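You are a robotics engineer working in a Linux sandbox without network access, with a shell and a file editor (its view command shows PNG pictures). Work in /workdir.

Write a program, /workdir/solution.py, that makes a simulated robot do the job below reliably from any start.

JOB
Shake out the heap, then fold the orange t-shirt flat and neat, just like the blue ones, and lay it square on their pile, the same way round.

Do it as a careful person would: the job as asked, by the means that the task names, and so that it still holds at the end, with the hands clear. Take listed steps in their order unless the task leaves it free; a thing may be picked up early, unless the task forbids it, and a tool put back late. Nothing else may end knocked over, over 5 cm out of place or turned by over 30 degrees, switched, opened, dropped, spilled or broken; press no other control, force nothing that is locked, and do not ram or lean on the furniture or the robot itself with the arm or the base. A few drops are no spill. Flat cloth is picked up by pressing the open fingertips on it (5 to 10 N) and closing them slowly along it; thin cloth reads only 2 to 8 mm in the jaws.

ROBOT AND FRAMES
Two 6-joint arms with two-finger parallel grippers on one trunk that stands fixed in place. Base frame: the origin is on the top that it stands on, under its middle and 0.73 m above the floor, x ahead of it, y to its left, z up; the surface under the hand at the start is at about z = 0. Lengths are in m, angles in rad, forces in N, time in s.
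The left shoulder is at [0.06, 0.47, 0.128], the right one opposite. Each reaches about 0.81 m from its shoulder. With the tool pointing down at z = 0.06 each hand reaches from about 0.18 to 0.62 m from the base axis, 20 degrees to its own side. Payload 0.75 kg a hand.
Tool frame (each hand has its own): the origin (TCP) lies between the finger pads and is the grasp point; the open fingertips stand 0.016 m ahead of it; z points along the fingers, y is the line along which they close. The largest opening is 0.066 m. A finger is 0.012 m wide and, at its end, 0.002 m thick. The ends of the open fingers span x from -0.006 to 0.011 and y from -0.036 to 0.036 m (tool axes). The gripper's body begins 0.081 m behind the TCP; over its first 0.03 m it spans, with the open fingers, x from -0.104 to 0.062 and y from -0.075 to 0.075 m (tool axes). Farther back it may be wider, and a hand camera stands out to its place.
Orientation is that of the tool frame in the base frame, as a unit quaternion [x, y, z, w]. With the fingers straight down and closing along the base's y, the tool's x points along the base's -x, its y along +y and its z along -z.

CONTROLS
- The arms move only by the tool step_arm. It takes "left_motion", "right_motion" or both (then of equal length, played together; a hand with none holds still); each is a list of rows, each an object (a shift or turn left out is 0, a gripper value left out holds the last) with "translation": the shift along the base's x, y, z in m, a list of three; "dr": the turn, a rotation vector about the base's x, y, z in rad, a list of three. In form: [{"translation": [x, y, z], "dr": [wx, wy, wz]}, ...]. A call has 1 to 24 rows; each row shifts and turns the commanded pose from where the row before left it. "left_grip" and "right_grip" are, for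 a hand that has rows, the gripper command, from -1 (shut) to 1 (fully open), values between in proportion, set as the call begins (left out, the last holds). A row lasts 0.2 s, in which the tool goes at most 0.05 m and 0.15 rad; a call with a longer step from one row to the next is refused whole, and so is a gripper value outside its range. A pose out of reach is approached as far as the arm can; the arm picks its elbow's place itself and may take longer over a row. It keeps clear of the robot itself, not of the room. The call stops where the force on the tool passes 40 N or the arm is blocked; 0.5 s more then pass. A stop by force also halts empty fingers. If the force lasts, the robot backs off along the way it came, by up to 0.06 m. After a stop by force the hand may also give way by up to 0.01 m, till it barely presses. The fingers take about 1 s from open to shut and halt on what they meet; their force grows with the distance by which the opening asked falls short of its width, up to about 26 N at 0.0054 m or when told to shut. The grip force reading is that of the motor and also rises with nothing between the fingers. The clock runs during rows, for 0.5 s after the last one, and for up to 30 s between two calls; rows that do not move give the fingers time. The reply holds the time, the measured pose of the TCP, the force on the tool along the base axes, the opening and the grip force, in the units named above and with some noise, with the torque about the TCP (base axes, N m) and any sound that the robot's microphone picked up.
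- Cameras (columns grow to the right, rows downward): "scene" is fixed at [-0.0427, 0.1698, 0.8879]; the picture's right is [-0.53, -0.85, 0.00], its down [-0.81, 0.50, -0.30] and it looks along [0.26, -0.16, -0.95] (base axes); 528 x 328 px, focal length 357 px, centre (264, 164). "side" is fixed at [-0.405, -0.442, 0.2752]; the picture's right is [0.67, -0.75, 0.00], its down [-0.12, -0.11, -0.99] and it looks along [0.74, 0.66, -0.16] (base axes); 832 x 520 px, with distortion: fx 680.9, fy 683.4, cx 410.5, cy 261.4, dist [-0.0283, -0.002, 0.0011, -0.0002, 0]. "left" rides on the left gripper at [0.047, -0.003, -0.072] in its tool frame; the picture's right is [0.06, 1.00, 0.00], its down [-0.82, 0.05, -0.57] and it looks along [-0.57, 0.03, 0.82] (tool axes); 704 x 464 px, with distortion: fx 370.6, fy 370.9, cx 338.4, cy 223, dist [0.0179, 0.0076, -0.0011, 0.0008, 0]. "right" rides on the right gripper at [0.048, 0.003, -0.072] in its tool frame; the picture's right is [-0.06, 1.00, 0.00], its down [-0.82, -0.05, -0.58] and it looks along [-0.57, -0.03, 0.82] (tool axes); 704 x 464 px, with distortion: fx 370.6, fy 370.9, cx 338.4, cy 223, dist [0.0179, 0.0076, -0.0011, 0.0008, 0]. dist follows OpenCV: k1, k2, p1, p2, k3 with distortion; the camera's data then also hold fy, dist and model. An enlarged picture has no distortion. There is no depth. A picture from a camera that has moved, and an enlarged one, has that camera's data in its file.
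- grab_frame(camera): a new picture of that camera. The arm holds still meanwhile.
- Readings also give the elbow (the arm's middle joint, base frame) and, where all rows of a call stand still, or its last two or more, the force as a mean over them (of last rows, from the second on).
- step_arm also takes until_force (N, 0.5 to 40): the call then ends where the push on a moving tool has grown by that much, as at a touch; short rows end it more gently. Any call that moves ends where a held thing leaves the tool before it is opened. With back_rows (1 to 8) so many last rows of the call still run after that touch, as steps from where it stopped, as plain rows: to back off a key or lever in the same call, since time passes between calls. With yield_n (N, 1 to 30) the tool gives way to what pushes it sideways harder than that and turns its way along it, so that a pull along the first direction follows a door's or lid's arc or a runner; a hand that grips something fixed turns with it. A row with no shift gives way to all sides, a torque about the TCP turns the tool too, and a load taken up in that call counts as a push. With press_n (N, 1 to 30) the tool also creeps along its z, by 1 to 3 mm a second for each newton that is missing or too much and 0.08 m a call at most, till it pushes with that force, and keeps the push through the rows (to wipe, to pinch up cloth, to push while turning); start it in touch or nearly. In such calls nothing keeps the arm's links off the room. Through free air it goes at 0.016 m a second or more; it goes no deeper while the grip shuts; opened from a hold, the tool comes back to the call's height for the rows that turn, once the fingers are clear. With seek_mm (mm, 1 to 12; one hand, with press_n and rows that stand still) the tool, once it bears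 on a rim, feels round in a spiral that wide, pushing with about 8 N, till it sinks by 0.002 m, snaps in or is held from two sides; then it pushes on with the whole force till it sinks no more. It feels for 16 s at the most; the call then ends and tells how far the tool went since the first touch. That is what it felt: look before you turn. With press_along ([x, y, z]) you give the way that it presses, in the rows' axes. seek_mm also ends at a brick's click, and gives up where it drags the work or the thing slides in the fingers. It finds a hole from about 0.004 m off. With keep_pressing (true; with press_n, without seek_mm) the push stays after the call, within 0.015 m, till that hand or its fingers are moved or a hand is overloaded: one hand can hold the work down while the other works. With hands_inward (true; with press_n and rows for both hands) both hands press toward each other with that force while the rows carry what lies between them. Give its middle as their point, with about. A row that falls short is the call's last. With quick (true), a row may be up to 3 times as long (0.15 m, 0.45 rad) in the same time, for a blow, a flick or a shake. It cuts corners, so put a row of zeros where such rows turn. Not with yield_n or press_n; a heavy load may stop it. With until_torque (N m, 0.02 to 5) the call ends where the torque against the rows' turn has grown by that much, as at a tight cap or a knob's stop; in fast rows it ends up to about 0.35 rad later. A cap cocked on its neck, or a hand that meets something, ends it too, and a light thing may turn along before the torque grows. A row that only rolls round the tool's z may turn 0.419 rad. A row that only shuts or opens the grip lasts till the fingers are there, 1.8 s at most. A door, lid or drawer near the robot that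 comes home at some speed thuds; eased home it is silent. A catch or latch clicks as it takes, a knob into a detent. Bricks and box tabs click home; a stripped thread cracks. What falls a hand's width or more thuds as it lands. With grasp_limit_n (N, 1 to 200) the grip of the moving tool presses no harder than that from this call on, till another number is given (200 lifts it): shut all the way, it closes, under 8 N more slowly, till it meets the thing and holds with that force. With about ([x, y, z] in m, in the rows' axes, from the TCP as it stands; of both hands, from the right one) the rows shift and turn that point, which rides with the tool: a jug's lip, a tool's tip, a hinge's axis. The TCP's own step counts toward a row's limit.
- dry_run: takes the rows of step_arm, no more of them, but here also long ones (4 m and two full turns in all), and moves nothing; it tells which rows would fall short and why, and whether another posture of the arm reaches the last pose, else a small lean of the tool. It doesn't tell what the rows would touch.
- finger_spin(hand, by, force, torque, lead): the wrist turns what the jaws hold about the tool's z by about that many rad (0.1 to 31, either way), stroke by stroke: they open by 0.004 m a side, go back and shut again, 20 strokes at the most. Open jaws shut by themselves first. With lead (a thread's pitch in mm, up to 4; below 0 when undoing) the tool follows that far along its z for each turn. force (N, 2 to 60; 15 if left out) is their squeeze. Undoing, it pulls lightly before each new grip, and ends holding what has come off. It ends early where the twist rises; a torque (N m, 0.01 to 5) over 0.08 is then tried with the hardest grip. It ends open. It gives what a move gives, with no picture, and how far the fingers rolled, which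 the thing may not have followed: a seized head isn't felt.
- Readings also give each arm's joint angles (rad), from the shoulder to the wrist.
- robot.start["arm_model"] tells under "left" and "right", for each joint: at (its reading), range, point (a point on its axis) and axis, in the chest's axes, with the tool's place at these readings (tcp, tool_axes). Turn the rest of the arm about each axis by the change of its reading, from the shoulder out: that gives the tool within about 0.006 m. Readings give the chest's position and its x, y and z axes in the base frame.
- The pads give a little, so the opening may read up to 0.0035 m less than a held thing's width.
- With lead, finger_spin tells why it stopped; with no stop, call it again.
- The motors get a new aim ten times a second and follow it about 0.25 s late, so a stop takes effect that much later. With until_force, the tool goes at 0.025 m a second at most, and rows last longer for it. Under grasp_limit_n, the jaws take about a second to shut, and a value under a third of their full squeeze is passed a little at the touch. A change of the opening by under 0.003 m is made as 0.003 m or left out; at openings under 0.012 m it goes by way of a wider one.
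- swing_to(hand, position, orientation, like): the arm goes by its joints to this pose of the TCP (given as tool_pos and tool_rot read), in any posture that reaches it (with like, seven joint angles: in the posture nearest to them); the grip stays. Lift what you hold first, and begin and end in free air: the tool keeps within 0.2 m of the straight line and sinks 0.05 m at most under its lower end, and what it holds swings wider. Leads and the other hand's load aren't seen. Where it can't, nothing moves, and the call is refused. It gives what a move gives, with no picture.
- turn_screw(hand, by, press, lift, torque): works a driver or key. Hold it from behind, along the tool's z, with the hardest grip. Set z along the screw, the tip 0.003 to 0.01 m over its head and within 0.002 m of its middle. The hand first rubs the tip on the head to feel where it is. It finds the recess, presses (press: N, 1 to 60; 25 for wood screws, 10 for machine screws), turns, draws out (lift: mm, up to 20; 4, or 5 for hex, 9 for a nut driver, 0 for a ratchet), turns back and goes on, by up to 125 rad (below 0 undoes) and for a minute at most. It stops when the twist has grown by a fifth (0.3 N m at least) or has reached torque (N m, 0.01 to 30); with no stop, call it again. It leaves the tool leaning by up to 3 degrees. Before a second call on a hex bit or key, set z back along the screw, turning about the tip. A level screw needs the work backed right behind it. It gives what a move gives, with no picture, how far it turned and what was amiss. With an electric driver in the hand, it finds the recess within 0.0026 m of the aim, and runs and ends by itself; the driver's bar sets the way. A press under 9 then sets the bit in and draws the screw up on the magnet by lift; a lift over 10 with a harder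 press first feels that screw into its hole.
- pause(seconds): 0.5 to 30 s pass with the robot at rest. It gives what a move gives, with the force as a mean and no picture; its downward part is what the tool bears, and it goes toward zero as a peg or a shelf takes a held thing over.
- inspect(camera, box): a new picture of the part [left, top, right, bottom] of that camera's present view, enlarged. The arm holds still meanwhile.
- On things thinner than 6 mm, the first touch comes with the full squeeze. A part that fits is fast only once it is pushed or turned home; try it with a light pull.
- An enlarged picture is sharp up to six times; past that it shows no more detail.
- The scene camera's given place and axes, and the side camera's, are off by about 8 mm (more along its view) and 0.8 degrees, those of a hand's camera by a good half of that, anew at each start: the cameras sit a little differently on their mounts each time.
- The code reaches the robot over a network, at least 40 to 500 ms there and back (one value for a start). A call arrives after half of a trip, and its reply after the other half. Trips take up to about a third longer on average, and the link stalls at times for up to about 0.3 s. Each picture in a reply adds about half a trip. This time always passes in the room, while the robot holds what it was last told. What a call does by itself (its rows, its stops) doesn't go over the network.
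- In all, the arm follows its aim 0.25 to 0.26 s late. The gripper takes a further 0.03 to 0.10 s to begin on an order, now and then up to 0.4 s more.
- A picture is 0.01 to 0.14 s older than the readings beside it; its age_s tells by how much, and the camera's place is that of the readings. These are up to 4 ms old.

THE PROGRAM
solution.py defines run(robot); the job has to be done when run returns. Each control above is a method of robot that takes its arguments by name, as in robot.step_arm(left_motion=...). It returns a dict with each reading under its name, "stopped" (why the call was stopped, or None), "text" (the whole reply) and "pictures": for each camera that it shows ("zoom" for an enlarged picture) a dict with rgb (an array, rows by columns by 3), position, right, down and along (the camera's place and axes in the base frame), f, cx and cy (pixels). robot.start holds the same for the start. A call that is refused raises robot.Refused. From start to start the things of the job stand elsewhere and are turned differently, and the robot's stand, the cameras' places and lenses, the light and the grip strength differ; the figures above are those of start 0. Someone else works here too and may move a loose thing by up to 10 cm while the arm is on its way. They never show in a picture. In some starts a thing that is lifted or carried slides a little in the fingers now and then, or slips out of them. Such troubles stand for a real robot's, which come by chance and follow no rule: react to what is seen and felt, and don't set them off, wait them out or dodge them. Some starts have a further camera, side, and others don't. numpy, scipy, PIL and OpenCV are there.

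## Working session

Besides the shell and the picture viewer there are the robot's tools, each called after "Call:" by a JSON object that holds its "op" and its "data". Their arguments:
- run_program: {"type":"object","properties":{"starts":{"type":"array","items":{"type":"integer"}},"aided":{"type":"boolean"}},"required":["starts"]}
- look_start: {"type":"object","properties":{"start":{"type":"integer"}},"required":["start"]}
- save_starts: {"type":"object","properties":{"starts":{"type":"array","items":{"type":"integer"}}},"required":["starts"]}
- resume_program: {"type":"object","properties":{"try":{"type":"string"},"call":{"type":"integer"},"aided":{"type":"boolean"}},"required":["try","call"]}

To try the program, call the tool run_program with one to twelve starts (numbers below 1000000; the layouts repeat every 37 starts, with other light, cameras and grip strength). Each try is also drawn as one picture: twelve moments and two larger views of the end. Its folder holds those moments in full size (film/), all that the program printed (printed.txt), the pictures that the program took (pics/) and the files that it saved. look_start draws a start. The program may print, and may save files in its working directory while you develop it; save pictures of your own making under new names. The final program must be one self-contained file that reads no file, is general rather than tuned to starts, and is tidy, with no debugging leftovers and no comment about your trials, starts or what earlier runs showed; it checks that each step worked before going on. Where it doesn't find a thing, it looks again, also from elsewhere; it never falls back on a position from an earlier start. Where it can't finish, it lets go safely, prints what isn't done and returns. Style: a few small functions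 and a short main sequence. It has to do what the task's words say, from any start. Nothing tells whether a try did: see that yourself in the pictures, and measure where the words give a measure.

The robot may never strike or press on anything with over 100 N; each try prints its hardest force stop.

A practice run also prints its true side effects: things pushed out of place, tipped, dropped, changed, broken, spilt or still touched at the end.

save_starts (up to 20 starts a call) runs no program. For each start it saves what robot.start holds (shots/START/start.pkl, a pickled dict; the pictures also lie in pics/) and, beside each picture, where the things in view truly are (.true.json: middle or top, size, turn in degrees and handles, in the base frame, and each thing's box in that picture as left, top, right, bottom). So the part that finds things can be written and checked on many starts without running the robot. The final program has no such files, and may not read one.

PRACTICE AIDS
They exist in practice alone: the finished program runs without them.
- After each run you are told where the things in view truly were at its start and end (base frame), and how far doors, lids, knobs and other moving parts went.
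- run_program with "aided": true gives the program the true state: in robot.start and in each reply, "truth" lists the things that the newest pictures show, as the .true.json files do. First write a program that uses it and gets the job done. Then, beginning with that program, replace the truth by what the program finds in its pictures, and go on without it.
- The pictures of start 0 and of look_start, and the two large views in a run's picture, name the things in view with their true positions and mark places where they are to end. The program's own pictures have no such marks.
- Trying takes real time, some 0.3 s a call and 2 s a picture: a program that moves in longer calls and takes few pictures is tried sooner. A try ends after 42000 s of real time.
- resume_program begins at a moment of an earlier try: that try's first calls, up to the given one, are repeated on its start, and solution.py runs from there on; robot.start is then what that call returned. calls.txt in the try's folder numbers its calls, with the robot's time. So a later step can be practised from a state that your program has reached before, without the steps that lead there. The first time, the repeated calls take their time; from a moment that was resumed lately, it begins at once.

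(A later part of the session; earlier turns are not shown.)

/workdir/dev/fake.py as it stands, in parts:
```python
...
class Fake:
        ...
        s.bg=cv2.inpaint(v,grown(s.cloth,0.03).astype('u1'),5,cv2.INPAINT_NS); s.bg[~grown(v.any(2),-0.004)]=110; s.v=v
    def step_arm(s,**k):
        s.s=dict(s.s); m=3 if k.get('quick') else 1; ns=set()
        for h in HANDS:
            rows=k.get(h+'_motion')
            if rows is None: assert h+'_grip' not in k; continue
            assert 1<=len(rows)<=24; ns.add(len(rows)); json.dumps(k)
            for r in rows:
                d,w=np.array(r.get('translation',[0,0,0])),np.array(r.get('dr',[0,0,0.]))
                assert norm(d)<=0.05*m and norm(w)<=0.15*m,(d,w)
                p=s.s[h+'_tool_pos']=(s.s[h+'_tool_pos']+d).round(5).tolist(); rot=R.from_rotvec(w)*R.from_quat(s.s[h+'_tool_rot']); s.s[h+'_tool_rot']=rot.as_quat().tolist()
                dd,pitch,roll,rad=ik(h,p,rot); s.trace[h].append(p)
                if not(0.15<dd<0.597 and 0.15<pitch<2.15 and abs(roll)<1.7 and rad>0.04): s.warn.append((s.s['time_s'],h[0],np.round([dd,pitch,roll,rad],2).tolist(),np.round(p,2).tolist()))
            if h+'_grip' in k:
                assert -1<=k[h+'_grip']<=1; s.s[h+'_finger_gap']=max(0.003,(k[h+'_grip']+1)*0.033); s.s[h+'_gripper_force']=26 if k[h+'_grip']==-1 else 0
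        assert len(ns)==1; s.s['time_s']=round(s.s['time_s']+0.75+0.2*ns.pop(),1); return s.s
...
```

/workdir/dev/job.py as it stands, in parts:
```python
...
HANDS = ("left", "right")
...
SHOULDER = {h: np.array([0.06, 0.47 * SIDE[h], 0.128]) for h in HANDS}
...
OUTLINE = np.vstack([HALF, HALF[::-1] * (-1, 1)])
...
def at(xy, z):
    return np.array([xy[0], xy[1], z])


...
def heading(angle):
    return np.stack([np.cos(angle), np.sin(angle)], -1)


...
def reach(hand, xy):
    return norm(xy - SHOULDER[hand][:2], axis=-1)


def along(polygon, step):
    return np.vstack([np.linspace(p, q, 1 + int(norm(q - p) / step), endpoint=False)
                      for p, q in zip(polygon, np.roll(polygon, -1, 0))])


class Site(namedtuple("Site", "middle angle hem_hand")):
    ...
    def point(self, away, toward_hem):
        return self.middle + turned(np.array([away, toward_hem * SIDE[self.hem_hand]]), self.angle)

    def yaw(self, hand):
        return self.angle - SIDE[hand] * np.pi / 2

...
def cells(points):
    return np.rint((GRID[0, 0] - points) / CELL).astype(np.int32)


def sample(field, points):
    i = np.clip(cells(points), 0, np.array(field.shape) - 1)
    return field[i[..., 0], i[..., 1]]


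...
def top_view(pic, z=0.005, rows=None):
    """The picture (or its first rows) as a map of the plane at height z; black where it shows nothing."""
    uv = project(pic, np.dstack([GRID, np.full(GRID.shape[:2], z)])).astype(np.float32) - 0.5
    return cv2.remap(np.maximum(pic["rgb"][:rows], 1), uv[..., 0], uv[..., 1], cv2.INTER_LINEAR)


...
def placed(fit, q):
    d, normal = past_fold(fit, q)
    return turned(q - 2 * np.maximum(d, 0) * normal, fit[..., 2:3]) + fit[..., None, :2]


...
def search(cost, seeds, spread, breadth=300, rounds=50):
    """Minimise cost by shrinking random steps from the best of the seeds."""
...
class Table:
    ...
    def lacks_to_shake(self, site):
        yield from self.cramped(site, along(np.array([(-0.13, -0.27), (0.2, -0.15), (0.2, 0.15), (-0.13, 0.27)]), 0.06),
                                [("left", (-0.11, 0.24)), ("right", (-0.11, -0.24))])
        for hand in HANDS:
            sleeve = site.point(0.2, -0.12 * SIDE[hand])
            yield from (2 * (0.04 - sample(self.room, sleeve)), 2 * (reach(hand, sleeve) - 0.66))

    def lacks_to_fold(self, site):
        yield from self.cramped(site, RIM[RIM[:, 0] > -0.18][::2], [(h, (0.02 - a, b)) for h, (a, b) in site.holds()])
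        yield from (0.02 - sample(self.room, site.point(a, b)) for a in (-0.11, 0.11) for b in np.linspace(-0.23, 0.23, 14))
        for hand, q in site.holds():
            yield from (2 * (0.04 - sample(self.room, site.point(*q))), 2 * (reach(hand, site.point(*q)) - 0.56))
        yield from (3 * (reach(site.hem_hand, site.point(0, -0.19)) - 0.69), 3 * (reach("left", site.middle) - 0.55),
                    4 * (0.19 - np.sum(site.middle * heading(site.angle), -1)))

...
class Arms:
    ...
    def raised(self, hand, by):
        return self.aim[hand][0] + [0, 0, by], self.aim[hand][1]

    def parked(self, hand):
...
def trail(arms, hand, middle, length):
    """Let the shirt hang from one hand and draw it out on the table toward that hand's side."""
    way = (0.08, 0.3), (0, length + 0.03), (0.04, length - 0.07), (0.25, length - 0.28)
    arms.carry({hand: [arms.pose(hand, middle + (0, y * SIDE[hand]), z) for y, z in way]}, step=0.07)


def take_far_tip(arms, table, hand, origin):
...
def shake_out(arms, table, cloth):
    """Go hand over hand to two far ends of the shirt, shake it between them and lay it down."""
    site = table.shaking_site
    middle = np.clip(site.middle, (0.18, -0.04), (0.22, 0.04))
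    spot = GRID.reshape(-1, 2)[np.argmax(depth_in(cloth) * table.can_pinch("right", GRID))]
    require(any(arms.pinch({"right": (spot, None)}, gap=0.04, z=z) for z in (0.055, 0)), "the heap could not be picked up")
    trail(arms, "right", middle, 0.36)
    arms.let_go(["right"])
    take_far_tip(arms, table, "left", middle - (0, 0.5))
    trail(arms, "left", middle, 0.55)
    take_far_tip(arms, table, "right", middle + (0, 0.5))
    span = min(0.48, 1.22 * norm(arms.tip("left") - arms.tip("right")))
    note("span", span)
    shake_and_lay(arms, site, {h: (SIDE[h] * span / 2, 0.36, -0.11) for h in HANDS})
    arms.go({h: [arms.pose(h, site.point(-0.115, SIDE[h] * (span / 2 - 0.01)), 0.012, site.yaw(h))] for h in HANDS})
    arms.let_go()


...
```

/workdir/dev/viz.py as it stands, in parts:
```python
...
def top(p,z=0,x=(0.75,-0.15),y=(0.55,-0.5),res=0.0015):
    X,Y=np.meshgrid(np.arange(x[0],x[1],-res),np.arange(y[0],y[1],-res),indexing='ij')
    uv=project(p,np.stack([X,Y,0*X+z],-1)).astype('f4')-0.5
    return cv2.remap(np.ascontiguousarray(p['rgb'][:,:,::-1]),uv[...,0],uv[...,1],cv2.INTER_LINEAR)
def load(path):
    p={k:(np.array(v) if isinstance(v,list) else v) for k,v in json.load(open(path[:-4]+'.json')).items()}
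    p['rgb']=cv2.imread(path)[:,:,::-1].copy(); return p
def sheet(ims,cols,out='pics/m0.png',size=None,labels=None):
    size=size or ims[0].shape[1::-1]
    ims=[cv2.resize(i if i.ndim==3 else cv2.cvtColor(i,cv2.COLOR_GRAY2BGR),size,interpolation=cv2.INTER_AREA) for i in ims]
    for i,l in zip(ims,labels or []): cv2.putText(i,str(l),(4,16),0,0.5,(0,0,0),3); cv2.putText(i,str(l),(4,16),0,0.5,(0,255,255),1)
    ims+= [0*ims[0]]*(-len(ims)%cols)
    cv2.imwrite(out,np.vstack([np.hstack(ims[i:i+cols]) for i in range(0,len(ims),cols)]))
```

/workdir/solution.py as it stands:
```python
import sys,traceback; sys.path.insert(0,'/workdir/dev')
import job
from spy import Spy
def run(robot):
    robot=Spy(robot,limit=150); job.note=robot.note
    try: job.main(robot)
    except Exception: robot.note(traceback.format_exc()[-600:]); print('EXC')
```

View /workdir/pics/m0.png

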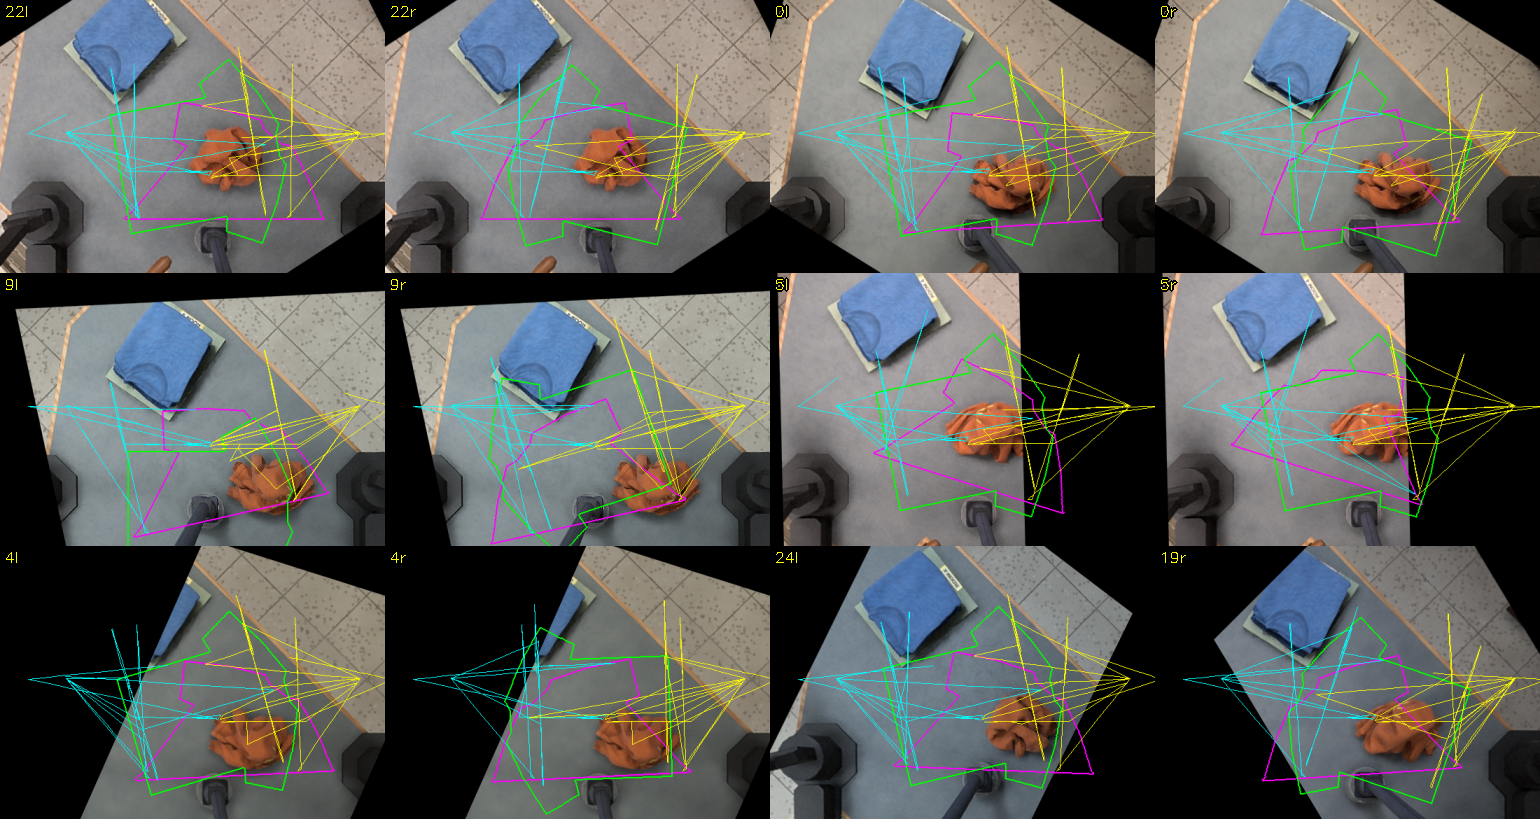

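```bash
cd /workdir && python3 - <<'E'
s=open('dev/job.py').read()
s=s.replace('''        for hand in HANDS:
            sleeve =''','''        yield 9 * (0.18 - site.distance())
        for hand in HANDS:
            sleeve =''')
s=s.replace("4 * (0.19 - np.sum(site.middle * heading(site.angle), -1)))","9 * (0.2 - site.distance()))")
s=s.replace('''    def yaw(self, hand):''','''    def distance(self):
        return np.sum(self.middle * heading(self.angle), -1)

    def yaw(self, hand):''')
s=s.replace("(2 * (0.04 - sample(self.room, site.point(*q))), 2 * (reach(hand, site.point(*q)) - 0.56))","(4 * (0.035 - sample(self.room, site.point(*q))), reach(hand, site.point(*q)) - 0.56)")
s=s.replace('''    take_far_tip(arms, table, "left", middle - (0, 0.5))
    trail(arms, "left", middle, 0.55)
    take_far_tip(arms, table, "right", middle + (0, 0.5))
''','''    take_far_tip(arms, table, "right", middle - (0, 0.5))
    trail(arms, "right", middle, 0.55)
    take_far_tip(arms, table, "left", middle - (0, 0.5))
''')
s=s.replace('''        return self.aim[hand][0] + [0, 0, by], self.aim[hand][1]
''','''        p, r = self.aim[hand]
        inward = 0.5 * (SHOULDER[hand] - p) * (reach(hand, p[:2]) > 0.55)
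        return p + by * at(inward, 1), r
''')
open('dev/job.py','w').write(s)
E
python3 dev/fake.py 22l 0r 9l 9r 31l 31r 15l 12l| cut -c1-250; sed -i 's/limit=150/limit=130/' solution.py
```

```text
22l t 93.4 cpu 5 ['site left [ 0.179  0.001 -0.006] 1.1', 'site left [0.228 0.025 0.17 ] 0.2'] 0 []
0r t 94.1 cpu 4 ['site right [ 0.205 -0.019 -0.392] 10.4'] 0 []
9l t 431.8 cpu 11 ['site left [ 0.191 -0.002  0.376] 28.9', 'site left [0.201 0.012 0.225] 7.0', 'SETBACK the shirt would not lie flat', 'SETBACK the shirt would not lie flat'] 0 []
9r t 435.1 cpu 11 ['site right [0.183 0.073 0.351] 23.0', 'SETBACK the shirt would not lie flat', 'SETBACK the shirt would not lie flat'] 0 []
31l t 429.9 cpu 12 ['site left [0.176 0.016 0.237] 25.8', 'site left [ 0.204 -0.011  0.16 ] 4.4', 'SETBACK the shirt would not lie flat', 'SETBACK the shirt would not lie flat'] 0 []
31r t 434.9 cpu 13 ['site right [0.19  0.058 0.26 ] 15.1', 'SETBACK the shirt would not lie flat', 'SETBACK the shirt would not lie flat'] 0 []
15l t 93.6 cpu 5 ['site left [ 0.186  0.024 -0.17 ] 2.8', 'site left [0.212 0.036 0.233] 3.5'] 0 []
12l t 93.2 cpu 5 ['site left [ 0.189 -0.03   0.211] 6.7', 'site left [0.213 0.024 0.203] 1.2'] 0 []
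```

```bash
cd /workdir && sed -i 's/sleeve = site.point(0.2, -0.12 \* SIDE\[hand\])/sleeve = site.point(0.18, -0.03 * SIDE[hand])/; s/(0.2, -0.15), (0.2, 0.15)/(0.19, -0.1), (0.19, 0.1)/' dev/job.py && python3 dev/fake.py 22l 0r 9l 9r 31l 31r 15l 12l| cut -c1-250
```

```text
22l t 92.7 cpu 5 ['site left [0.262 0.019 0.   ] 0.0', 'site left [0.228 0.025 0.17 ] 0.2'] 0 []
0r t 93.7 cpu 5 ['site right [ 0.205 -0.019 -0.392] 10.4'] 0 []
9l t 93.6 cpu 5 ['site left [ 0.189 -0.056 -0.181] 1.0', 'site left [0.201 0.012 0.225] 7.0'] 0 []
9r t 94.8 cpu 5 ['site right [0.183 0.073 0.351] 23.0'] 0 []
31l t 91.8 cpu 4 ['site left [ 0.19  -0.055 -0.176] 0.8', 'site left [ 0.204 -0.011  0.16 ] 4.4'] 0 []
31r t 92.2 cpu 5 ['site right [0.19  0.058 0.26 ] 15.1'] 0 []
15l t 93.2 cpu 5 ['site left [ 0.259  0.065 -0.175] 0.0', 'site left [0.212 0.036 0.233] 3.5'] 0 []
12l t 94.2 cpu 5 ['site left [ 0.202 -0.037 -0.047] 0.0', 'site left [0.213 0.024 0.203] 1.2'] 0 []
```

```bash
cd /workdir && sed -i 's/        yield 9 \* (0.18 - site.distance())/        yield from (9 * (0.18 - site.distance()), 0.2 * (site.distance() - 0.22))/' dev/job.py && python3 dev/fake.py 22l | cut -c1-200
cat > dev/brief.py <<'E'
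import sys,glob,re,json
for r in sorted(glob.glob('/workdir/runs/'+sys.argv[1])):
    out=[]; last=''; n=0; op=None
    for l in open(r+'/log.txt'):
        l=l.strip()
        if l.startswith('TRUTH'): op=json.loads(l[6:]).get('lies_open'); continue
        if re.match(r'\d+ [a-z]',l):
            n=l.split()[0]
            if ' t=' in l: last=' '.join(re.findall(r' [wt]=[\d.]+',l))
            if '!!' in l: out.append(f'#{n} !!'+l.split('!!')[1][:110])
            if 'grip=-1.0' in l and re.search(r'g=0\.0( |$)',l): out.append(f'#{n} MISS')
        elif l.startswith(('site','tip','side','span')) and len(sys.argv)<3: pass
        elif l.startswith('sight'):
            v=re.findall(r'-?\d+\.\d*(?:e-?\d+)?',l); out.append(f"{l[6]}({float(v[2])*1000:.0f},{float(v[3])*1000:.0f};{float(v[4])*100:.0f})")
        elif l.startswith(('fit','laid')): out.append(f'#{n} '+re.sub(r'\[.*\] |squeeze.*','',l)+(f' open={op}' if op else ''))
        else: out.append(f'#{n} '+l[:130])
    print(r.split('/')[-1],last,'|',' '.join(out))
E
```

```text
22l t 93.0 cpu 5 ['site left [ 0.216  0.017 -0.   ] 0.0', 'site left [0.228 0.025 0.17 ] 0.2'] 0 []
```

Call:
{"op": "run_program", "data": {"starts": [3,6,15,22,12,9,0,19,24,4], "aided": true}}

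```text
start 3: the program ran to its end; ended at 130 s after 55 calls; force stops 0; side effects: gl tee is still touched; picture: runs/008_start3/film.png
truly, at the start (base frame, m): orange t-shirt middle [0.208, -0.038, 0.036], its own corners (two of the hem, then the upper outer ends) [[0.257, -0.096, 0.002], [0.188, -0.05, 0.002], [0.271, 0.049, 0.001], [0.192, -0.134, 0.001]], the middle of its top edge [0.184, 0.07, 0.001], 17% lying open; folded blue t-shirt middle [0.555, 0.255, 0.043], turned 45.0 degrees; folded blue t-shirt middle [0.555, 0.267, 0.022], turned 43.0 degrees; guest laundry board middle [0.561, 0.256, 0.007], turned 44.0 degrees
truly, at the end (base frame, m): orange t-shirt middle [0.18, 0.047, 0.01], its own corners (two of the hem, then the upper outer ends) [[0.136, -0.208, 0.025], [0.272, -0.036, 0.02], [0.137, 0.237, 0.005], [0.373, -0.014, 0.007]], the middle of its top edge [0.235, 0.211, 0.002], 51% lying open; folded blue t-shirt middle [0.555, 0.255, 0.043], turned 45.0 degrees; folded blue t-shirt middle [0.555, 0.267, 0.022], turned 43.0 degrees; guest laundry board middle [0.561, 0.256, 0.007], turned 44.0 degrees
truly, parts that move: airer winch crank turns from 0 (shut) to 1440 (open) degrees: 0 at the start, 0 to 0 on the way, 0 at the end
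EXC

start 6: the program ran to its end; ended at 132 s after 59 calls; force stops 0; side effects: none; picture: runs/008_start6/film.png
truly, at the start (base frame, m): orange t-shirt middle [0.215, -0.026, 0.036], its own corners (two of the hem, then the upper outer ends) [[0.132, -0.009, 0.004], [0.213, 0.061, 0.001], [0.27, -0.013, 0.009], [0.229, -0.051, 0.001]], the middle of its top edge [0.261, -0.056, 0.015], 15% lying open; folded blue t-shirt middle [0.557, 0.228, 0.043], turned 43.0 degrees; folded blue t-shirt middle [0.558, 0.242, 0.022], turned 40.0 degrees; guest laundry board middle [0.563, 0.229, 0.007], turned 42.0 degrees
truly, at the end (base frame, m): orange t-shirt middle [0.241, 0.017, 0.009], its own corners (two of the hem, then the upper outer ends) [[0.197, -0.23, 0.01], [0.143, -0.217, 0.011], [0.287, 0.12, 0.009], [0.303, 0.135, 0.043]], the middle of its top edge [0.3, 0.223, 0.002], 50% lying open; folded blue t-shirt middle [0.557, 0.228, 0.043], turned 43.0 degrees; folded blue t-shirt middle [0.558, 0.242, 0.022], turned 40.0 degrees; guest laundry board middle [0.563, 0.229, 0.007], turned 42.0 degrees
truly, parts that move: airer winch crank turns from 0 (shut) to 1440 (open) degrees: 0 at the start, 0 to 0 on the way, 0 at the end
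EXC

start 15: the program ran to its end; ended at 132 s after 58 calls; force stops 0; side effects: gl tee is still touched; picture: runs/008_start15/film.png
truly, at the start (base frame, m): orange t-shirt middle [0.23, -0.033, 0.036], its own corners (two of the hem, then the upper outer ends) [[0.182, 0.025, 0.002], [0.25, -0.021, 0.002], [0.167, -0.12, 0.001], [0.247, 0.064, 0.001]], the middle of its top edge [0.254, -0.141, 0.001], 18% lying open; folded blue t-shirt middle [0.564, 0.241, 0.043], turned 56.0 degrees; folded blue t-shirt middle [0.553, 0.25, 0.022], turned 54.0 degrees; guest laundry board middle [0.569, 0.244, 0.007], turned 55.0 degrees
truly, at the end (base frame, m): orange t-shirt middle [0.453, 0.009, 0.309], its own corners (two of the hem, then the upper outer ends) [[0.525, 0.099, 0.3], [0.492, 0.265, 0.437], [0.369, 0.126, 0.129], [0.405, -0.19, 0.438]], the middle of its top edge [0.418, -0.127, 0.183], 23% lying open; folded blue t-shirt middle [0.564, 0.241, 0.043], turned 56.0 degrees; folded blue t-shirt middle [0.553, 0.25, 0.022], turned 54.0 degrees; guest laundry board middle [0.569, 0.244, 0.007], turned 55.0 degrees
truly, parts that move: airer winch crank turns from 0 (shut) to 1440 (open) degrees: 0 at the start, 0 to 0 on the way, 0 at the end
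EXC

start 22: the program ran to its end; ended at 131 s after 54 calls; force stops 0; side effects: gl tee is still touched; picture: runs/008_start22/film.png
truly, at the start (base frame, m): orange t-shirt middle [0.224, -0.044, 0.036], its own corners (two of the hem, then the upper outer ends) [[0.306, -0.062, 0.004], [0.225, -0.132, 0.001], [0.169, -0.058, 0.009], [0.21, -0.02, 0.001]], the middle of its top edge [0.177, -0.015, 0.015], 15% lying open; folded blue t-shirt middle [0.549, 0.246, 0.043], turned 44.0 degrees; folded blue t-shirt middle [0.549, 0.259, 0.022], turned 41.0 degrees; guest laundry board middle [0.555, 0.247, 0.007], turned 42.0 degrees
truly, at the end (base frame, m): orange t-shirt middle [0.255, 0.004, 0.007], its own corners (two of the hem, then the upper outer ends) [[0.318, -0.256, 0.007], [0.147, -0.219, 0.006], [0.249, 0.159, 0.006], [0.454, 0.044, 0.011]], the middle of its top edge [0.267, 0.174, 0.002], 68% lying open; folded blue t-shirt middle [0.549, 0.246, 0.043], turned 44.0 degrees; guest laundry board middle [0.555, 0.247, 0.007], turned 42.0 degrees; folded blue t-shirt middle [0.549, 0.259, 0.022], turned 41.0 degrees
truly, parts that move: airer winch crank turns from 0 (shut) to 1440 (open) degrees: 0 at the start, 0 to 0 on the way, 0 at the end
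EXC

start 12: the program ran to its end; ended at 131 s after 56 calls; force stops 0; side effects: gl tee is still touched; picture: runs/008_start12/film.png
truly, at the start (base frame, m): orange t-shirt middle [0.144, -0.097, 0.036], its own corners (two of the hem, then the upper outer ends) [[0.061, -0.08, 0.004], [0.142, -0.009, 0.001], [0.199, -0.084, 0.009], [0.158, -0.121, 0.001]], the middle of its top edge [0.191, -0.126, 0.015], 15% lying open; folded blue t-shirt middle [0.503, 0.169, 0.043], turned 37.0 degrees; folded blue t-shirt middle [0.508, 0.186, 0.022], turned 35.0 degrees; guest laundry board middle [0.509, 0.17, 0.007], turned 36.0 degrees
truly, at the end (base frame, m): orange t-shirt middle [0.206, -0.105, 0.008], its own corners (two of the hem, then the upper outer ends) [[0.381, 0.043, 0.002], [0.13, 0.171, 0.014], [0.338, -0.113, 0.001], [0.279, -0.286, 0.002]], the middle of its top edge [0.132, -0.233, 0.036], 52% lying open; folded blue t-shirt middle [0.503, 0.169, 0.043], turned 37.0 degrees; guest laundry board middle [0.509, 0.17, 0.007], turned 36.0 degrees; folded blue t-shirt middle [0.508, 0.186, 0.022], turned 35.0 degrees
EXC

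start 9: the program ran to its end; ended at 132 s after 60 calls; force stops 0; side effects: gl tee is still touched; picture: runs/008_start9/film.png
truly, at the start (base frame, m): orange t-shirt middle [0.067, -0.179, 0.036], its own corners (two of the hem, then the upper outer ends) [[0.115, -0.238, 0.002], [0.047, -0.191, 0.002], [0.13, -0.093, 0.001], [0.05, -0.276, 0.001]], the middle of its top edge [0.043, -0.071, 0.001], 17% lying open; folded blue t-shirt middle [0.425, 0.111, 0.043], turned 56.0 degrees; folded blue t-shirt middle [0.415, 0.119, 0.022], turned 53.0 degrees; guest laundry board middle [0.431, 0.113, 0.007], turned 55.0 degrees
truly, at the end (base frame, m): orange t-shirt middle [0.195, 0.081, 0.015], its own corners (two of the hem, then the upper outer ends) [[0.393, -0.119, 0.002], [0.22, -0.153, 0.009], [0.17, 0.239, 0.031], [0.348, 0.229, 0.024]], the middle of its top edge [0.082, 0.241, 0.002], 59% lying open; folded blue t-shirt middle [0.415, 0.119, 0.022], turned 54.0 degrees; folded blue t-shirt middle [0.425, 0.111, 0.043], turned 56.0 degrees; guest laundry board middle [0.431, 0.113, 0.007], turned 55.0 degrees
truly, parts that move: airer winch crank turns from 0 (shut) to 1440 (open) degrees: 0 at the start, 0 to 0 on the way, 0 at the end
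EXC

start 0: the program ran to its end; ended at 131 s after 50 calls; force stops 0; side effects: gl tee is still touched; picture: runs/008_start0/film.png
truly, at the start (base frame, m): orange t-shirt middle [0.138, -0.108, 0.036], its own corners (two of the hem, then the upper outer ends) [[0.186, -0.167, 0.002], [0.117, -0.121, 0.002], [0.201, -0.022, 0.001], [0.121, -0.205, 0.001]], the middle of its top edge [0.114, -0.001, 0.001], 17% lying open; folded blue t-shirt middle [0.492, 0.158, 0.043], turned 62.0 degrees; folded blue t-shirt middle [0.481, 0.166, 0.022], turned 59.0 degrees; guest laundry board middle [0.498, 0.161, 0.007], turned 60.0 degrees
truly, at the end (base frame, m): orange t-shirt middle [0.241, -0.092, 0.017], its own corners (two of the hem, then the upper outer ends) [[0.231, -0.139, 0.031], [0.242, -0.14, 0.023], [0.257, -0.081, 0.021], [0.305, -0.079, 0.008]], the middle of its top edge [0.282, -0.185, 0.002], 21% lying open; folded blue t-shirt middle [0.492, 0.158, 0.043], turned 62.0 degrees; folded blue t-shirt middle [0.481, 0.166, 0.022], turned 59.0 degrees; guest laundry board middle [0.498, 0.161, 0.007], turned 60.0 degrees
truly, parts that move: airer winch crank turns from 0 (shut) to 1440 (open) degrees: 0 at the start, 0 to 0 on the way, 0 at the end
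EXC

start 19: the program ran to its end; ended at 131 s after 59 calls; force stops 0; side effects: none; picture: runs/008_start19/film.png
truly, at the start (base frame, m): orange t-shirt middle [0.159, -0.104, 0.036], its own corners (two of the hem, then the upper outer ends) [[0.111, -0.045, 0.002], [0.18, -0.092, 0.002], [0.096, -0.19, 0.001], [0.176, -0.007, 0.001]], the middle of its top edge [0.183, -0.212, 0.001], 18% lying open; folded blue t-shirt middle [0.506, 0.177, 0.043], turned 60.0 degrees; folded blue t-shirt middle [0.495, 0.185, 0.022], turned 57.0 degrees; guest laundry board middle [0.511, 0.18, 0.007], turned 58.0 degrees
truly, at the end (base frame, m): orange t-shirt middle [0.215, -0.075, 0.009], its own corners (two of the hem, then the upper outer ends) [[0.294, 0.155, 0.002], [0.253, 0.156, 0.005], [0.313, -0.186, 0.009], [0.28, -0.17, 0.008]], the middle of its top edge [0.064, -0.268, 0.002], 62% lying open; folded blue t-shirt middle [0.506, 0.177, 0.043], turned 60.0 degrees; folded blue t-shirt middle [0.495, 0.185, 0.022], turned 57.0 degrees; guest laundry board middle [0.511, 0.18, 0.007], turned 58.0 degrees
EXC

start 24: the program ran to its end; ended at 131 s after 57 calls; force stops 0; side effects: gl tee is still touched; picture: runs/008_start24/film.png
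truly, at the start (base frame, m): orange t-shirt middle [0.153, -0.115, 0.036], its own corners (two of the hem, then the upper outer ends) [[0.236, -0.133, 0.004], [0.155, -0.203, 0.001], [0.098, -0.129, 0.009], [0.139, -0.091, 0.001]], the middle of its top edge [0.106, -0.086, 0.015], 15% lying open; folded blue t-shirt middle [0.488, 0.189, 0.043], turned 40.0 degrees; folded blue t-shirt middle [0.491, 0.204, 0.022], turned 37.0 degrees; guest laundry board middle [0.493, 0.19, 0.007], turned 38.0 degrees
truly, at the end (base frame, m): orange t-shirt middle [0.409, 0.067, 0.355], its own corners (two of the hem, then the upper outer ends) [[0.363, 0.277, 0.492], [0.341, 0.286, 0.212], [0.382, -0.019, 0.08], [0.43, -0.031, 0.568]], the middle of its top edge [0.493, -0.091, 0.334], 16% lying open
truly, parts that move: airer winch crank turns from 0 (shut) to 1440 (open) degrees: 0 at the start, 0 to 0 on the way, 0 at the end
EXC

start 4: the program ran to its end; ended at 132 s after 59 calls; force stops 0; side effects: none; picture: runs/008_start4/film.png
truly, at the start (base frame, m): orange t-shirt middle [0.138, -0.108, 0.036], its own corners (two of the hem, then the upper outer ends) [[0.186, -0.167, 0.002], [0.117, -0.121, 0.002], [0.201, -0.022, 0.001], [0.121, -0.205, 0.001]], the middle of its top edge [0.114, -0.001, 0.001], 17% lying open; folded blue t-shirt middle [0.507, 0.178, 0.043], turned 52.0 degrees; folded blue t-shirt middle [0.498, 0.188, 0.022], turned 50.0 degrees; guest laundry board middle [0.513, 0.18, 0.007], turned 51.0 degrees
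truly, at the end (base frame, m): orange t-shirt middle [0.208, -0.152, 0.029], its own corners (two of the hem, then the upper outer ends) [[0.266, -0.123, 0.046], [0.265, -0.197, 0.01], [0.271, -0.081, 0.017], [0.239, 0.017, 0.001]], the middle of its top edge [0.162, -0.119, 0.003], 21% lying open; folded blue t-shirt middle [0.507, 0.178, 0.043], turned 52.0 degrees; folded blue t-shirt middle [0.498, 0.188, 0.022], turned 50.0 degrees; guest laundry board middle [0.513, 0.18, 0.007], turned 51.0 degrees
truly, parts that move: airer winch crank turns from 0 (shut) to 1440 (open) degrees: 0 at the start, 0 to 0 on the way, 0 at the end
EXC
```

```bash
cd /workdir; python3 dev/brief.py '008*' | sed 's/#[0-9]* \(Traceback\|File\|line\|[a-z_]*(\).*//' | cut -c1-900; grep -v TRUTH runs/008_start19/log.txt | sed 's/F\[[^]]*\]//g; s/quick=True//; s/step_arm//' | sed -n '4,16p' | cut -c1-170
```

```text
008_start0  w=2168  t=130.9 | #3 fit 1.62 area 0.029 open=0.17 r(-20,-14;5) l(-24,-10;4) #25 fit 0.54 area 0.13 open=0.71 l(-24,-8;5) r(-12,12;3) #34 laid 0.44 print False  open=0.87 #37 fit 0.18 area 0.128 open=0.7 l(-20,-20;7) r(-6,22;3) l(-30,-10;1) #50 r in rows.items()}, gap, **options) #50 ~~~~~~~~~^^^^^^^^^^^^^^^^^^^^^^^^^^^^^^^^^^^^^^^^^^^^^^^^^^^^^^^^^^^ 
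008_start12  w=2012  t=130.9 | #3 fit 1.62 area 0.026 open=0.15 r(22,16;5) l(16,10;8) #25 fit 1.45 area 0.107 open=0.59 #28 MISS r(24,6;6) l(18,10;1) #50 fit 1.14 area 0.099 open=0.55 #53 MISS #56 r in rows.items()}, gap, **options) #56 ~~~~~~~~~^^^^^^^^^^^^^^^^^^^^^^^^^^^^^^^^^^^^^^^^^^^^^^^^^^^^^^^^^^^ 
008_start15  w=2169  t=131.7 | #3 fit 1.27 area 0.029 open=0.18 r(-8,12;2) l(-12,-4;2) #25 fit 0.64 area 0.129 open=0.76 r(4,0;1) l(-16,-12;5) #34 laid 0.73 print True  open=0.8 #37 fit 1.19 area 0.096 open=0.54 #40 MISS r(-8,8;2) l(-12,-2;8) #58 r in rows.items()}, gap, **options) #58 ~~~~~~~~~^^^^^^^^^^^^^^^^^^^^^^^^^^^^^^^^^^^^^^^^^^^^^^^^^^^^^^^^^^^ 
008_start19  w=2004  t=131.3 | #3 fit 1.59 area 0.03 open=0.18 r(-6,-6;4) l(14,-2;4) #25 fit 0.16 area 0.128 open=0.75 #28 MISS r(-6,4;4) l(10,-6;2) #50 fit 0.94 area 0.111 open=0.62 l(12,-2;4) r(18,24;4) #55 MISS #57 fit 0.99 area 0.112 open=0.62 #59 r in rows.items()}, gap, **options) #59 ~~~~~~~~~^^^^^^^^^^^^^^^^^^^^^^^^^^^^^^^^^^^^^^^^^^^^^^^^^^^^^^^^^^^ 
008_start22  w=2075  t=131.2 | #3 fit 1.68 area 0.027 open=0.15 r(8,26;2) l(0,18;1) #25 fit 0.38 area 0.135 open=0.75 r(14,14;4) l(8,10;6) #34 laid 0.57 print True  open=0.83 #37 fit 0.62 area 0.113 open=0.62 r(4,14;0) l(0,8;0) #46 laid 0.49 print False  open=0.84 #49 fit 1.0 area 0.124 open=0.68 r(6,12;2) l(0,8;1) #54 r in rows.items()}, gap, **options) #54 ~~~~~~~~~^^^^^^^^^^^^^^^^^^^^^^^^^^^^^^^^^^^^^^^^^^^^^^^^^^^^^^^^^^^ 
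008_start24  w=2180  t=130.5 | #3 fit 1.37 area 0.025 open=0.15 r(-14,18;13) l(-16,8;5) #25 fit 1.07 area 0.118 open=0.67 #28 MISS r(-16,10;4) l(-16,10;1) #50 fit 0.56 area 0.12 open=0.69 l(-16,10;5) r(-6,20;4) #57 r in rows.items()}, gap, **options) #57 ~~~~~~~~~^^^^^^^^^^^^^^^^^^^^^^^^^^^^^^^^^^^^^^^^^^^^^^^^^^^^^^^^^^^ 
008_start3  w=2020  t=130.4 | #3 fit 1.82 area 0.029 open=0.17 r(0,16;8) l(-12,-14;5) #25 fit 0.66 area 0.101 open=0.57 #28 MISS r(0,0;2) l(-12,-10;5) #50 fit 1.41 area 0.089 open=0.51 #53 MISS #55 r in rows.items()}, gap, **options) #55 ~~~~~~~~~^^^^^^^^^^^^^^^^^^^^^^^^^^^^^^^^^^^^^^^^^^^^^^^^^^^^^^^^^^^ 
008_start4  w=2149  t=132.0 | #3 fit 1.99 area 0.03 open=0.17 r(20,22;5) l(14,6;1) #25 fit 1.46 area 0.095 open=0.53 #28 MISS r(20,14;8) l(16,4;1) #50 fit 0.81 area 0.102 open=0.57 #53 MISS #59 r in rows.items()}, gap, **options) #59 ~~~~~~~~~^^^^^^^^^^^^^^^^^^^^^^^^^^^^^^^^^^^^^^^^^^^^^^^^^^^^^^^^^^^ 
008_start6  w=1986  t=131.7 | #3 fit 1.62 area 0.026 open=0.15 r(12,4;10) l(-2,-16;1) #25 fit 0.45 area 0.113 open=0.63 r(14,0;2) l(8,-12;1) #34 laid 0.58 print True  open=0.87 #37 fit 0.27 area 0.129 open=0.71 r(14,-6;7) l(10,-14;2) #46 laid 0.34 print False  open=0.9 #49 fit 0.07 area 0.132 open=0.73 r(14,-6;7) l(12,-18;1) r(12,-2;2) #59 r in rows.items()}, gap, **options) #59 ~~~~~~~~~^^^^^^^^^^^^^^^^^^^^^^^^^^^^^^^^^^^^^^^^^^^^^^^^^^^^^^^^^^^ 
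008_start9  w=2220  t=131.8 | #3 fit 1.54 area 0.03 open=0.17 r(8,-18;6) l(-2,-6;1) #25 fit 0.84 area 0.124 open=0.68 #28 MISS r(6,-22;2) l(-2,-6;0) #50 fit 0.69 area 0.126 open=0.7 r(10,-20;11) l(-2,-4;5) #58 !! left hand out of reach, approached as far as the arm can: row 18 (row 18: the arm would meet the robot's body #59 laid 0.9 print False  open=0.75 #60 r in rows.items()}, gap, **options) #60 ~~~~~~~~~^^^^^^^^^^^^^^^^^^^^^^^^^^^^^^^^^^^^^^^^^^^^^^^^^^^^^^^^^^^ 
site left [0.214 0.023 0.213] 1.4
site right [ 0.207 -0.019 -0.426] 15.0
3 grab_frame camera=scene w=4
fit [0.006, -0.205, 1.323, 3.619, 0.035] 1.59 area 0.03
4  right=9 right_grip=0.21  w=9 t=6.3 R[0.161, -0.1325, 0.1493]  g=0.04
5  right=7 press_n=5 w=63 t=8.3 R[0.1604, -0.1321, 0.0725]  g=0.04
6  right=5 right_grip=-1.0 press_n=5 w=275 t=14.8 R[0.1606, -0.1307, 0.0493]  g=0.0041
7  right=15  w=370 t=18.5 R[0.2174, -0.2905, 0.0936]  g=0.0041
8  right=7 right_grip=0.06  w=402 t=20.5 R[0.2861, -0.4226, 0.1957]  g=0.0351
9 grab_frame camera=scene w=403
tip [0.1394427  0.00783645]
10  right=8 right_grip=0.21  w=405 t=22.9 R[0.1393, 0.0071, 0.09]  g=0.04
11 grab_frame camera=right w=406
```

```bash
cd /workdir && rm -f pics/m0.png; sed -i "s/        l=l.strip()/        l=l.strip()\n        if l.startswith('r in rows'): break/" dev/brief.py; grep -v TRUTH runs/008_start0/log.txt | sed 's/F\[[^]]*\]//g; s/quick=True//; s/step_arm//; s/left/l/g; s/right/r/g' | sed -n '/^25 /,/^50 /p' | cut -c1-150; grep -A2 '^fit' runs/008_start19/log.txt | sed -n 5,7p; grep -A2 '^fit' runs/008_start9/log.txt | sed -n 5,7p
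cat > dev/fits.py <<'E'
"""fits.py RUNGLOB [width [cols [skip]]]: each look with its logged fit drawn in"""
import sys,re; sys.path.insert(0,'/workdir/dev')
import viz,glob,json
from job import *
W=int(sys.argv[2]) if len(sys.argv)>2 else 260; cols=int(sys.argv[3]) if len(sys.argv)>3 else 6; skip=int(sys.argv[4]) if len(sys.argv)>4 else 1
ims=[];L=[]
for r in sorted(sum([glob.glob('/workdir/runs/'+g) for g in sys.argv[1].split(',')],[])):
    pics=[p for p in sorted(glob.glob(r+'/pics/*_scene.png'))]; lines=open(r+'/log.txt').readlines()
    k=len(pics)-sum('camera=scene' in l and 'grab' in l for l in lines)-1; c=0
    for l in lines:
        if 'grab_frame camera=scene' in l: k+=1; n=l.split()[0]
        if l.startswith(('fit','laid')):
            c+=1
            if c<=skip: continue
            fit=np.array(json.loads(re.search(r'\[.*?\]',l)[0])); o=top_view(viz.load(pics[k]))[:,:,::-1].copy()
            for q in cells(placed(fit,along(OUTLINE,0.012))): cv2.circle(o,(int(q[1]),int(q[0])),1,(0,255,0),-1)
            ims.append(o[160:480,110:490]); L.append(f"{r.split('start')[1]}#{n} {l.split()[0]} {l.split(']')[1].split()[0]}")
viz.sheet(ims,cols,'/workdir/pics/m0.png',size=(W,W*320//380),labels=L)
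E
python3 dev/fits.py '008*' 260 7
```

```text
25 grab_frame camera=scene w=1232
fit [0.184, -0.054, 0.877, 2.295, 0.077] 0.54 area 0.13
side [False False] 0.011 [[0.106, 0.194], [0.434, 0.018]]
side [ True False] 0.088 [[0.32, 0.046], [0.152, -0.304]]
26  l=8 r=8 l_grip=0.09 r_grip=0.09  w=1236 t=67.7 L[0.0858, 0.1833, 0.0966]  g=0.0344 R[0.4122, -0.0036, 0.0836]  g=0.0347
27 grab_frame camera=l w=1237
sight l [0.106 0.194] [-0.024 -0.008] 0.051
28 grab_frame camera=r w=1239
sight r [0.434 0.018] [-0.012  0.012] 0.027
29  l=8 r=8 press_n=5 w=1271 t=71.6 L[0.0856, 0.1842, 0.0187]  g=0.0347 R[0.4232, 0.027, 0.0214]  g=0.0344
30  l=4 r=4 l_grip=-1.0 r_grip=-1.0 press_n=5 w=1428 t=78.1 L[0.0856, 0.1838, 0.0187]  g=0.0065 R[0.4195, 0.0288, 0.0211]  g=0.0034
31  l=9 r=9  w=1487 t=80.9 L[0.3026, 0.2609, 0.492]  g=0.0053 R[0.3828, -0.0713, 0.5228]  g=0.0034
32  l=5 r=5  w=1520 t=82.8 L[0.3637, 0.2703, 0.5163]  g=0.0053 R[0.4324, -0.0797, 0.5721]  g=0.0034
33  l=18 r=18 w=1608 t=87.4 L[0.0266, 0.2045, 0.0569]  g=0.005 R[0.0446, -0.1454, 0.0682]  g=0.0031
34 grab_frame camera=scene w=1617
laid [0.216, 0.039, 0.318, 2.902, 0.153] 0.44 print False squeeze 0.985
35  l=11 r=11 w=1708 t=91.8 L[0.094, 0.2255, 0.0366]  g=0.0034 R[0.268, -0.0865, 0.0341]  g=0.0031
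36  l=12 r=12 l_grip=0.06 r_grip=0.06  w=1750 t=95.2 L[0.2651, 0.41, 0.197]  g=0.0353 R[0.2791, -0.4094, 0.2006]  g=0.0353
37 grab_frame camera=scene w=1751
fit [0.198, 0.038, 0.377, 3.101, 0.08] 0.18 area 0.128
side [False False] 0.007 [[0.266, 0.298], [0.452, -0.016]]
side [ True  True] 0.066 [[0.13, 0.256], [0.306, -0.15]]
38  l=8 r=8 l_grip=0.09 r_grip=0.09  w=1755 t=99.0 L[0.2437, 0.2897, 0.0926]  g=0.0353 R[0.44, -0.0145, 0.0851]  g=0.0353
39 grab_frame camera=l w=1756
sight l [0.266 0.298] [-0.02 -0.02] 0.069
40 grab_frame camera=r w=1757
sight r [ 0.452 -0.016] [-0.006  0.022] 0.03
41  l=7 r=7 press_n=5 w=1778 t=102.7 L[0.2477, 0.2781, 0.0223]  g=0.0353 R[0.4486, -0.0011, 0.0221]  g=0.035
42  l=4 r=4 l_grip=-1.0 r_grip=-1.0 press_n=5 w=1897 t=109.2 L[0.2477, 0.2765, 0.0187]  g=0.0034 R[0.446, 0.0019, 0.0219]  g=0.0031
43  l=17 r=17 w=1967 t=113.5 L[0.1312, 0.2361, 0.035]  g=0.0034 R[0.227, -0.0872, 0.0336]  g=0.0028
44  l=13 r=13 l_grip=0.06 r_grip=0.06  w=2010 t=117.0 L[0.2691, 0.401, 0.1959]  g=0.0353 R[0.287, -0.3992, 0.1935]  g=0.035
45 grab_frame camera=scene w=2011
46  l=6 l_grip=1.0  w=2013 t=119.8 L[0.1028, 0.2175, 0.0918]  g=0.066
47 grab_frame camera=l w=2014
sight l [0.119 0.239] [-0.03 -0.01] 0.013
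48  l=7 press_n=5 w=2038 t=122.8 L[0.093, 0.2269, 0.0211]  g=0.066
49  l=7 l_grip=-1.0 press_n=5 w=2106 t=126.5 L[0.0929, 0.2258, 0.0208]  g=0.0081
50  l=17 w=2168 t=130.9 L[0.236, -0.1377, 0.0412]  g=0.0081
fit [0.215, -0.048, 4.64, 4.723, 0.112] 0.16 area 0.128
side [False False] 0.032 [[0.386, -0.186], [0.126, -0.262]]
side [False False] 0.01 [[0.438, 0.08], [0.152, 0.18]]
fit [0.304, -0.119, 1.361, 4.627, 0.101] 0.84 area 0.124
side [False False] 0.071 [[0.114, 0.086], [0.414, 0.008]]
side [False False] 0.041 [[0.052, -0.226], [0.274, -0.288]]
```

View /workdir/pics/m0.png

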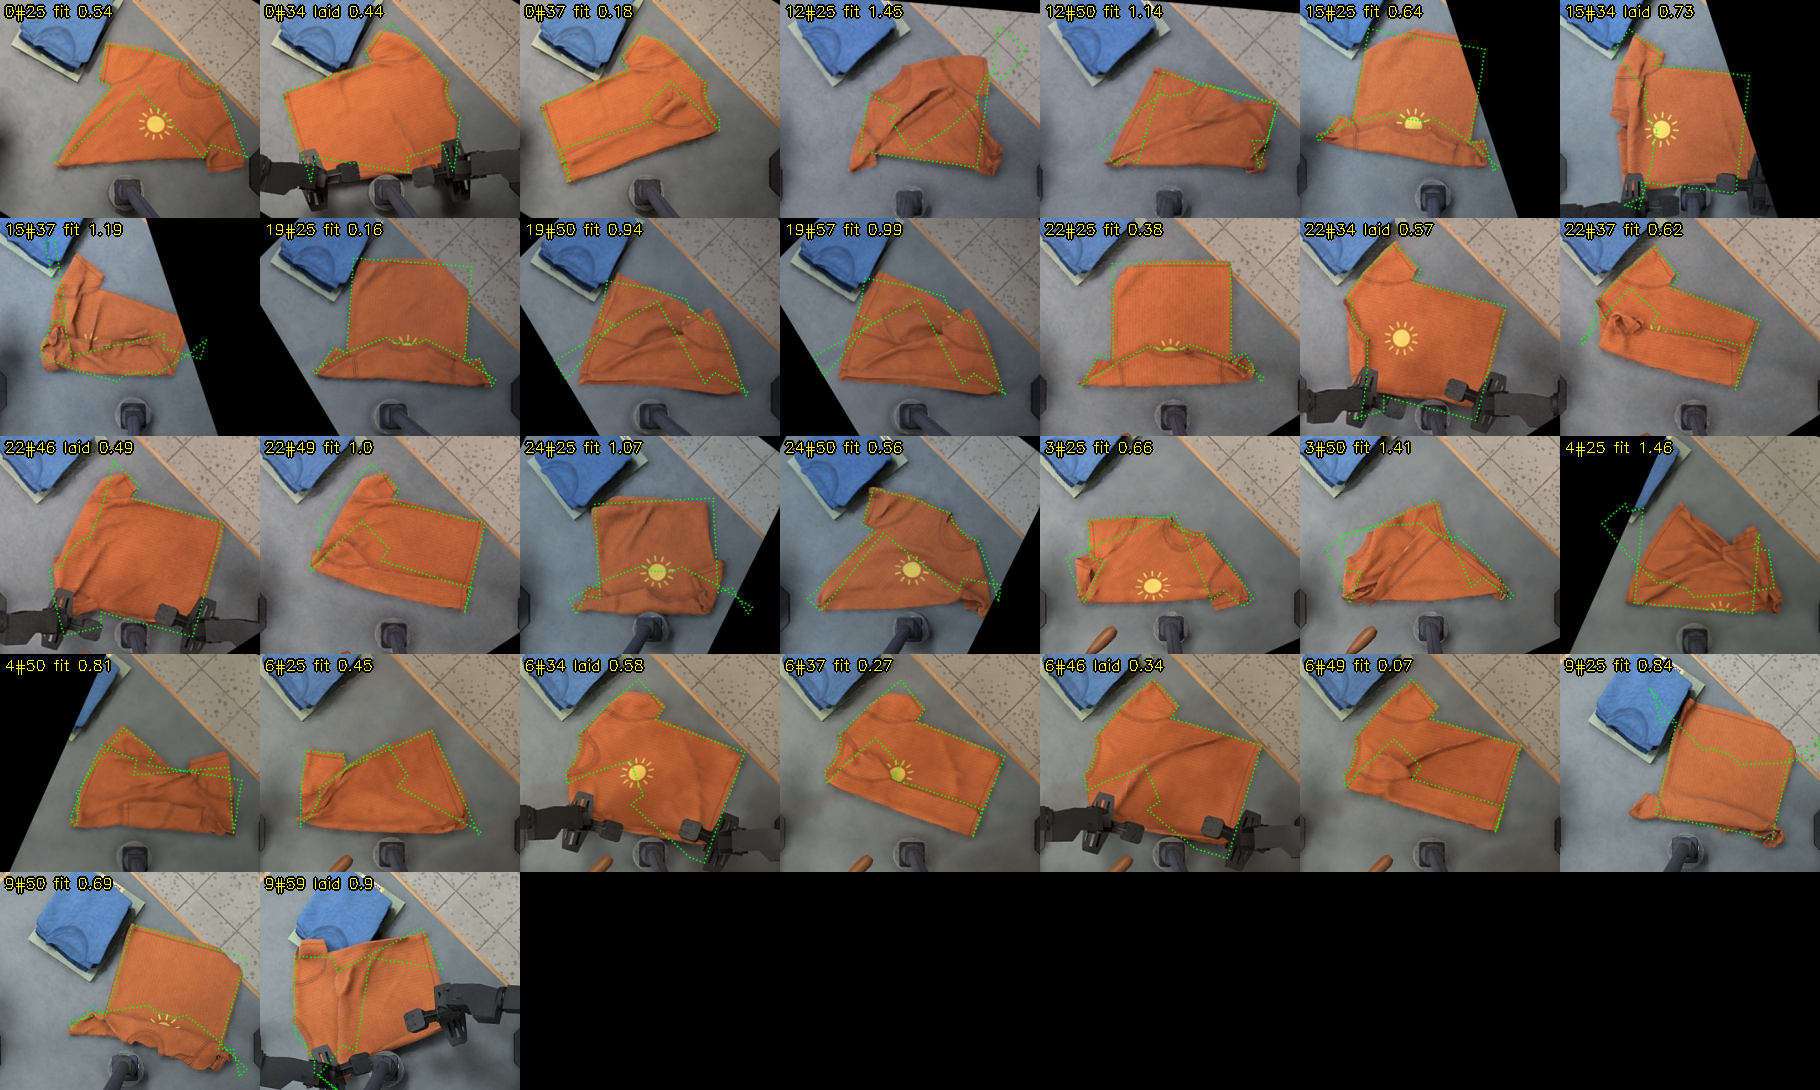

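```bash
cd /workdir && rm -f pics/m0.png; ls runs/008_start0/film | tr '\n' ' '; tail -4 runs/008_start0/calls.txt | cut -c1-150; tail -3 runs/008_start6/calls.txt | cut -c1-150; python3 - <<'E'
import sys,re; sys.path.insert(0,'dev')
from viz import *
ims=[]
for s in (0,6):
    r=f'runs/008_start{s}'
    ims.append(top(load(sorted(glob.glob(r+'/pics/*_scene.png'))[-1]),x=(0.43,0.0),y=(0.34,-0.3),res=0.0012))
    ims.append(cv2.imread(sorted(glob.glob(r+'/pics/*_left.png')+glob.glob(r+'/pics/*_right.png'))[-1]))
    ims.append(cv2.imread(sorted(glob.glob(r+'/film/*'))[-1]))
sheet(ims,3,size=(540,360))
for r in sorted(glob.glob('runs/008*')):
    ls=[l for l in open(r+'/log.txt') if ' t=' in l]; t=[float(re.search(r' t=([\d.]+)',l)[1]) for l in ls]
    print(r[-2:],[round(t[i]-t[i-1],1) for i,l in enumerate(ls) if '-1.0 press_n' in l])
E
```

```text
00_0s.png 01_4s.png 02_23s.png 03_29s.png 04_41s.png 05_52s.png 06_72s.png 07_87s.png 08_95s.png 09_103s.png 10_117s.png 11_131s.png 47 120.1 s grab_frame
48 122.8 s step_arm
49 126.5 s step_arm
50 130.9 s step_arm
57 129.4 s grab_frame
58 131.7 s step_arm
59 132.0 s grab_frame
t0 [6.3, 6.7, 2.9, 6.5, 6.5, 3.7]
12 [6.5, 3.1, 2.5, 2.1, 6.5, 6.5, 2.2, 2.3, 6.4]
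15 [6.0, 2.7, 6.3, 6.2, 2.1, 6.4, 6.4, 2.1]
19 [6.5, 6.5, 2.8, 2.2, 6.4, 2.8, 6.4, 2.4]
22 [6.5, 6.5, 2.4, 2.9, 6.4, 6.9]
24 [6.5, 3.3, 6.6, 2.2, 6.5, 2.9, 2.3, 2.9]
t3 [6.4, 6.5, 2.0, 2.1, 6.5, 6.5, 6.5, 2.2]
t4 [6.5, 2.8, 6.5, 2.3, 3.0, 2.2, 6.5, 2.1, 2.8]
t6 [6.5, 2.4, 2.3, 6.4, 2.6, 3.2]
t9 [6.4, 2.8, 2.2, 2.1, 6.4, 3.0, 2.3, 6.2]
```

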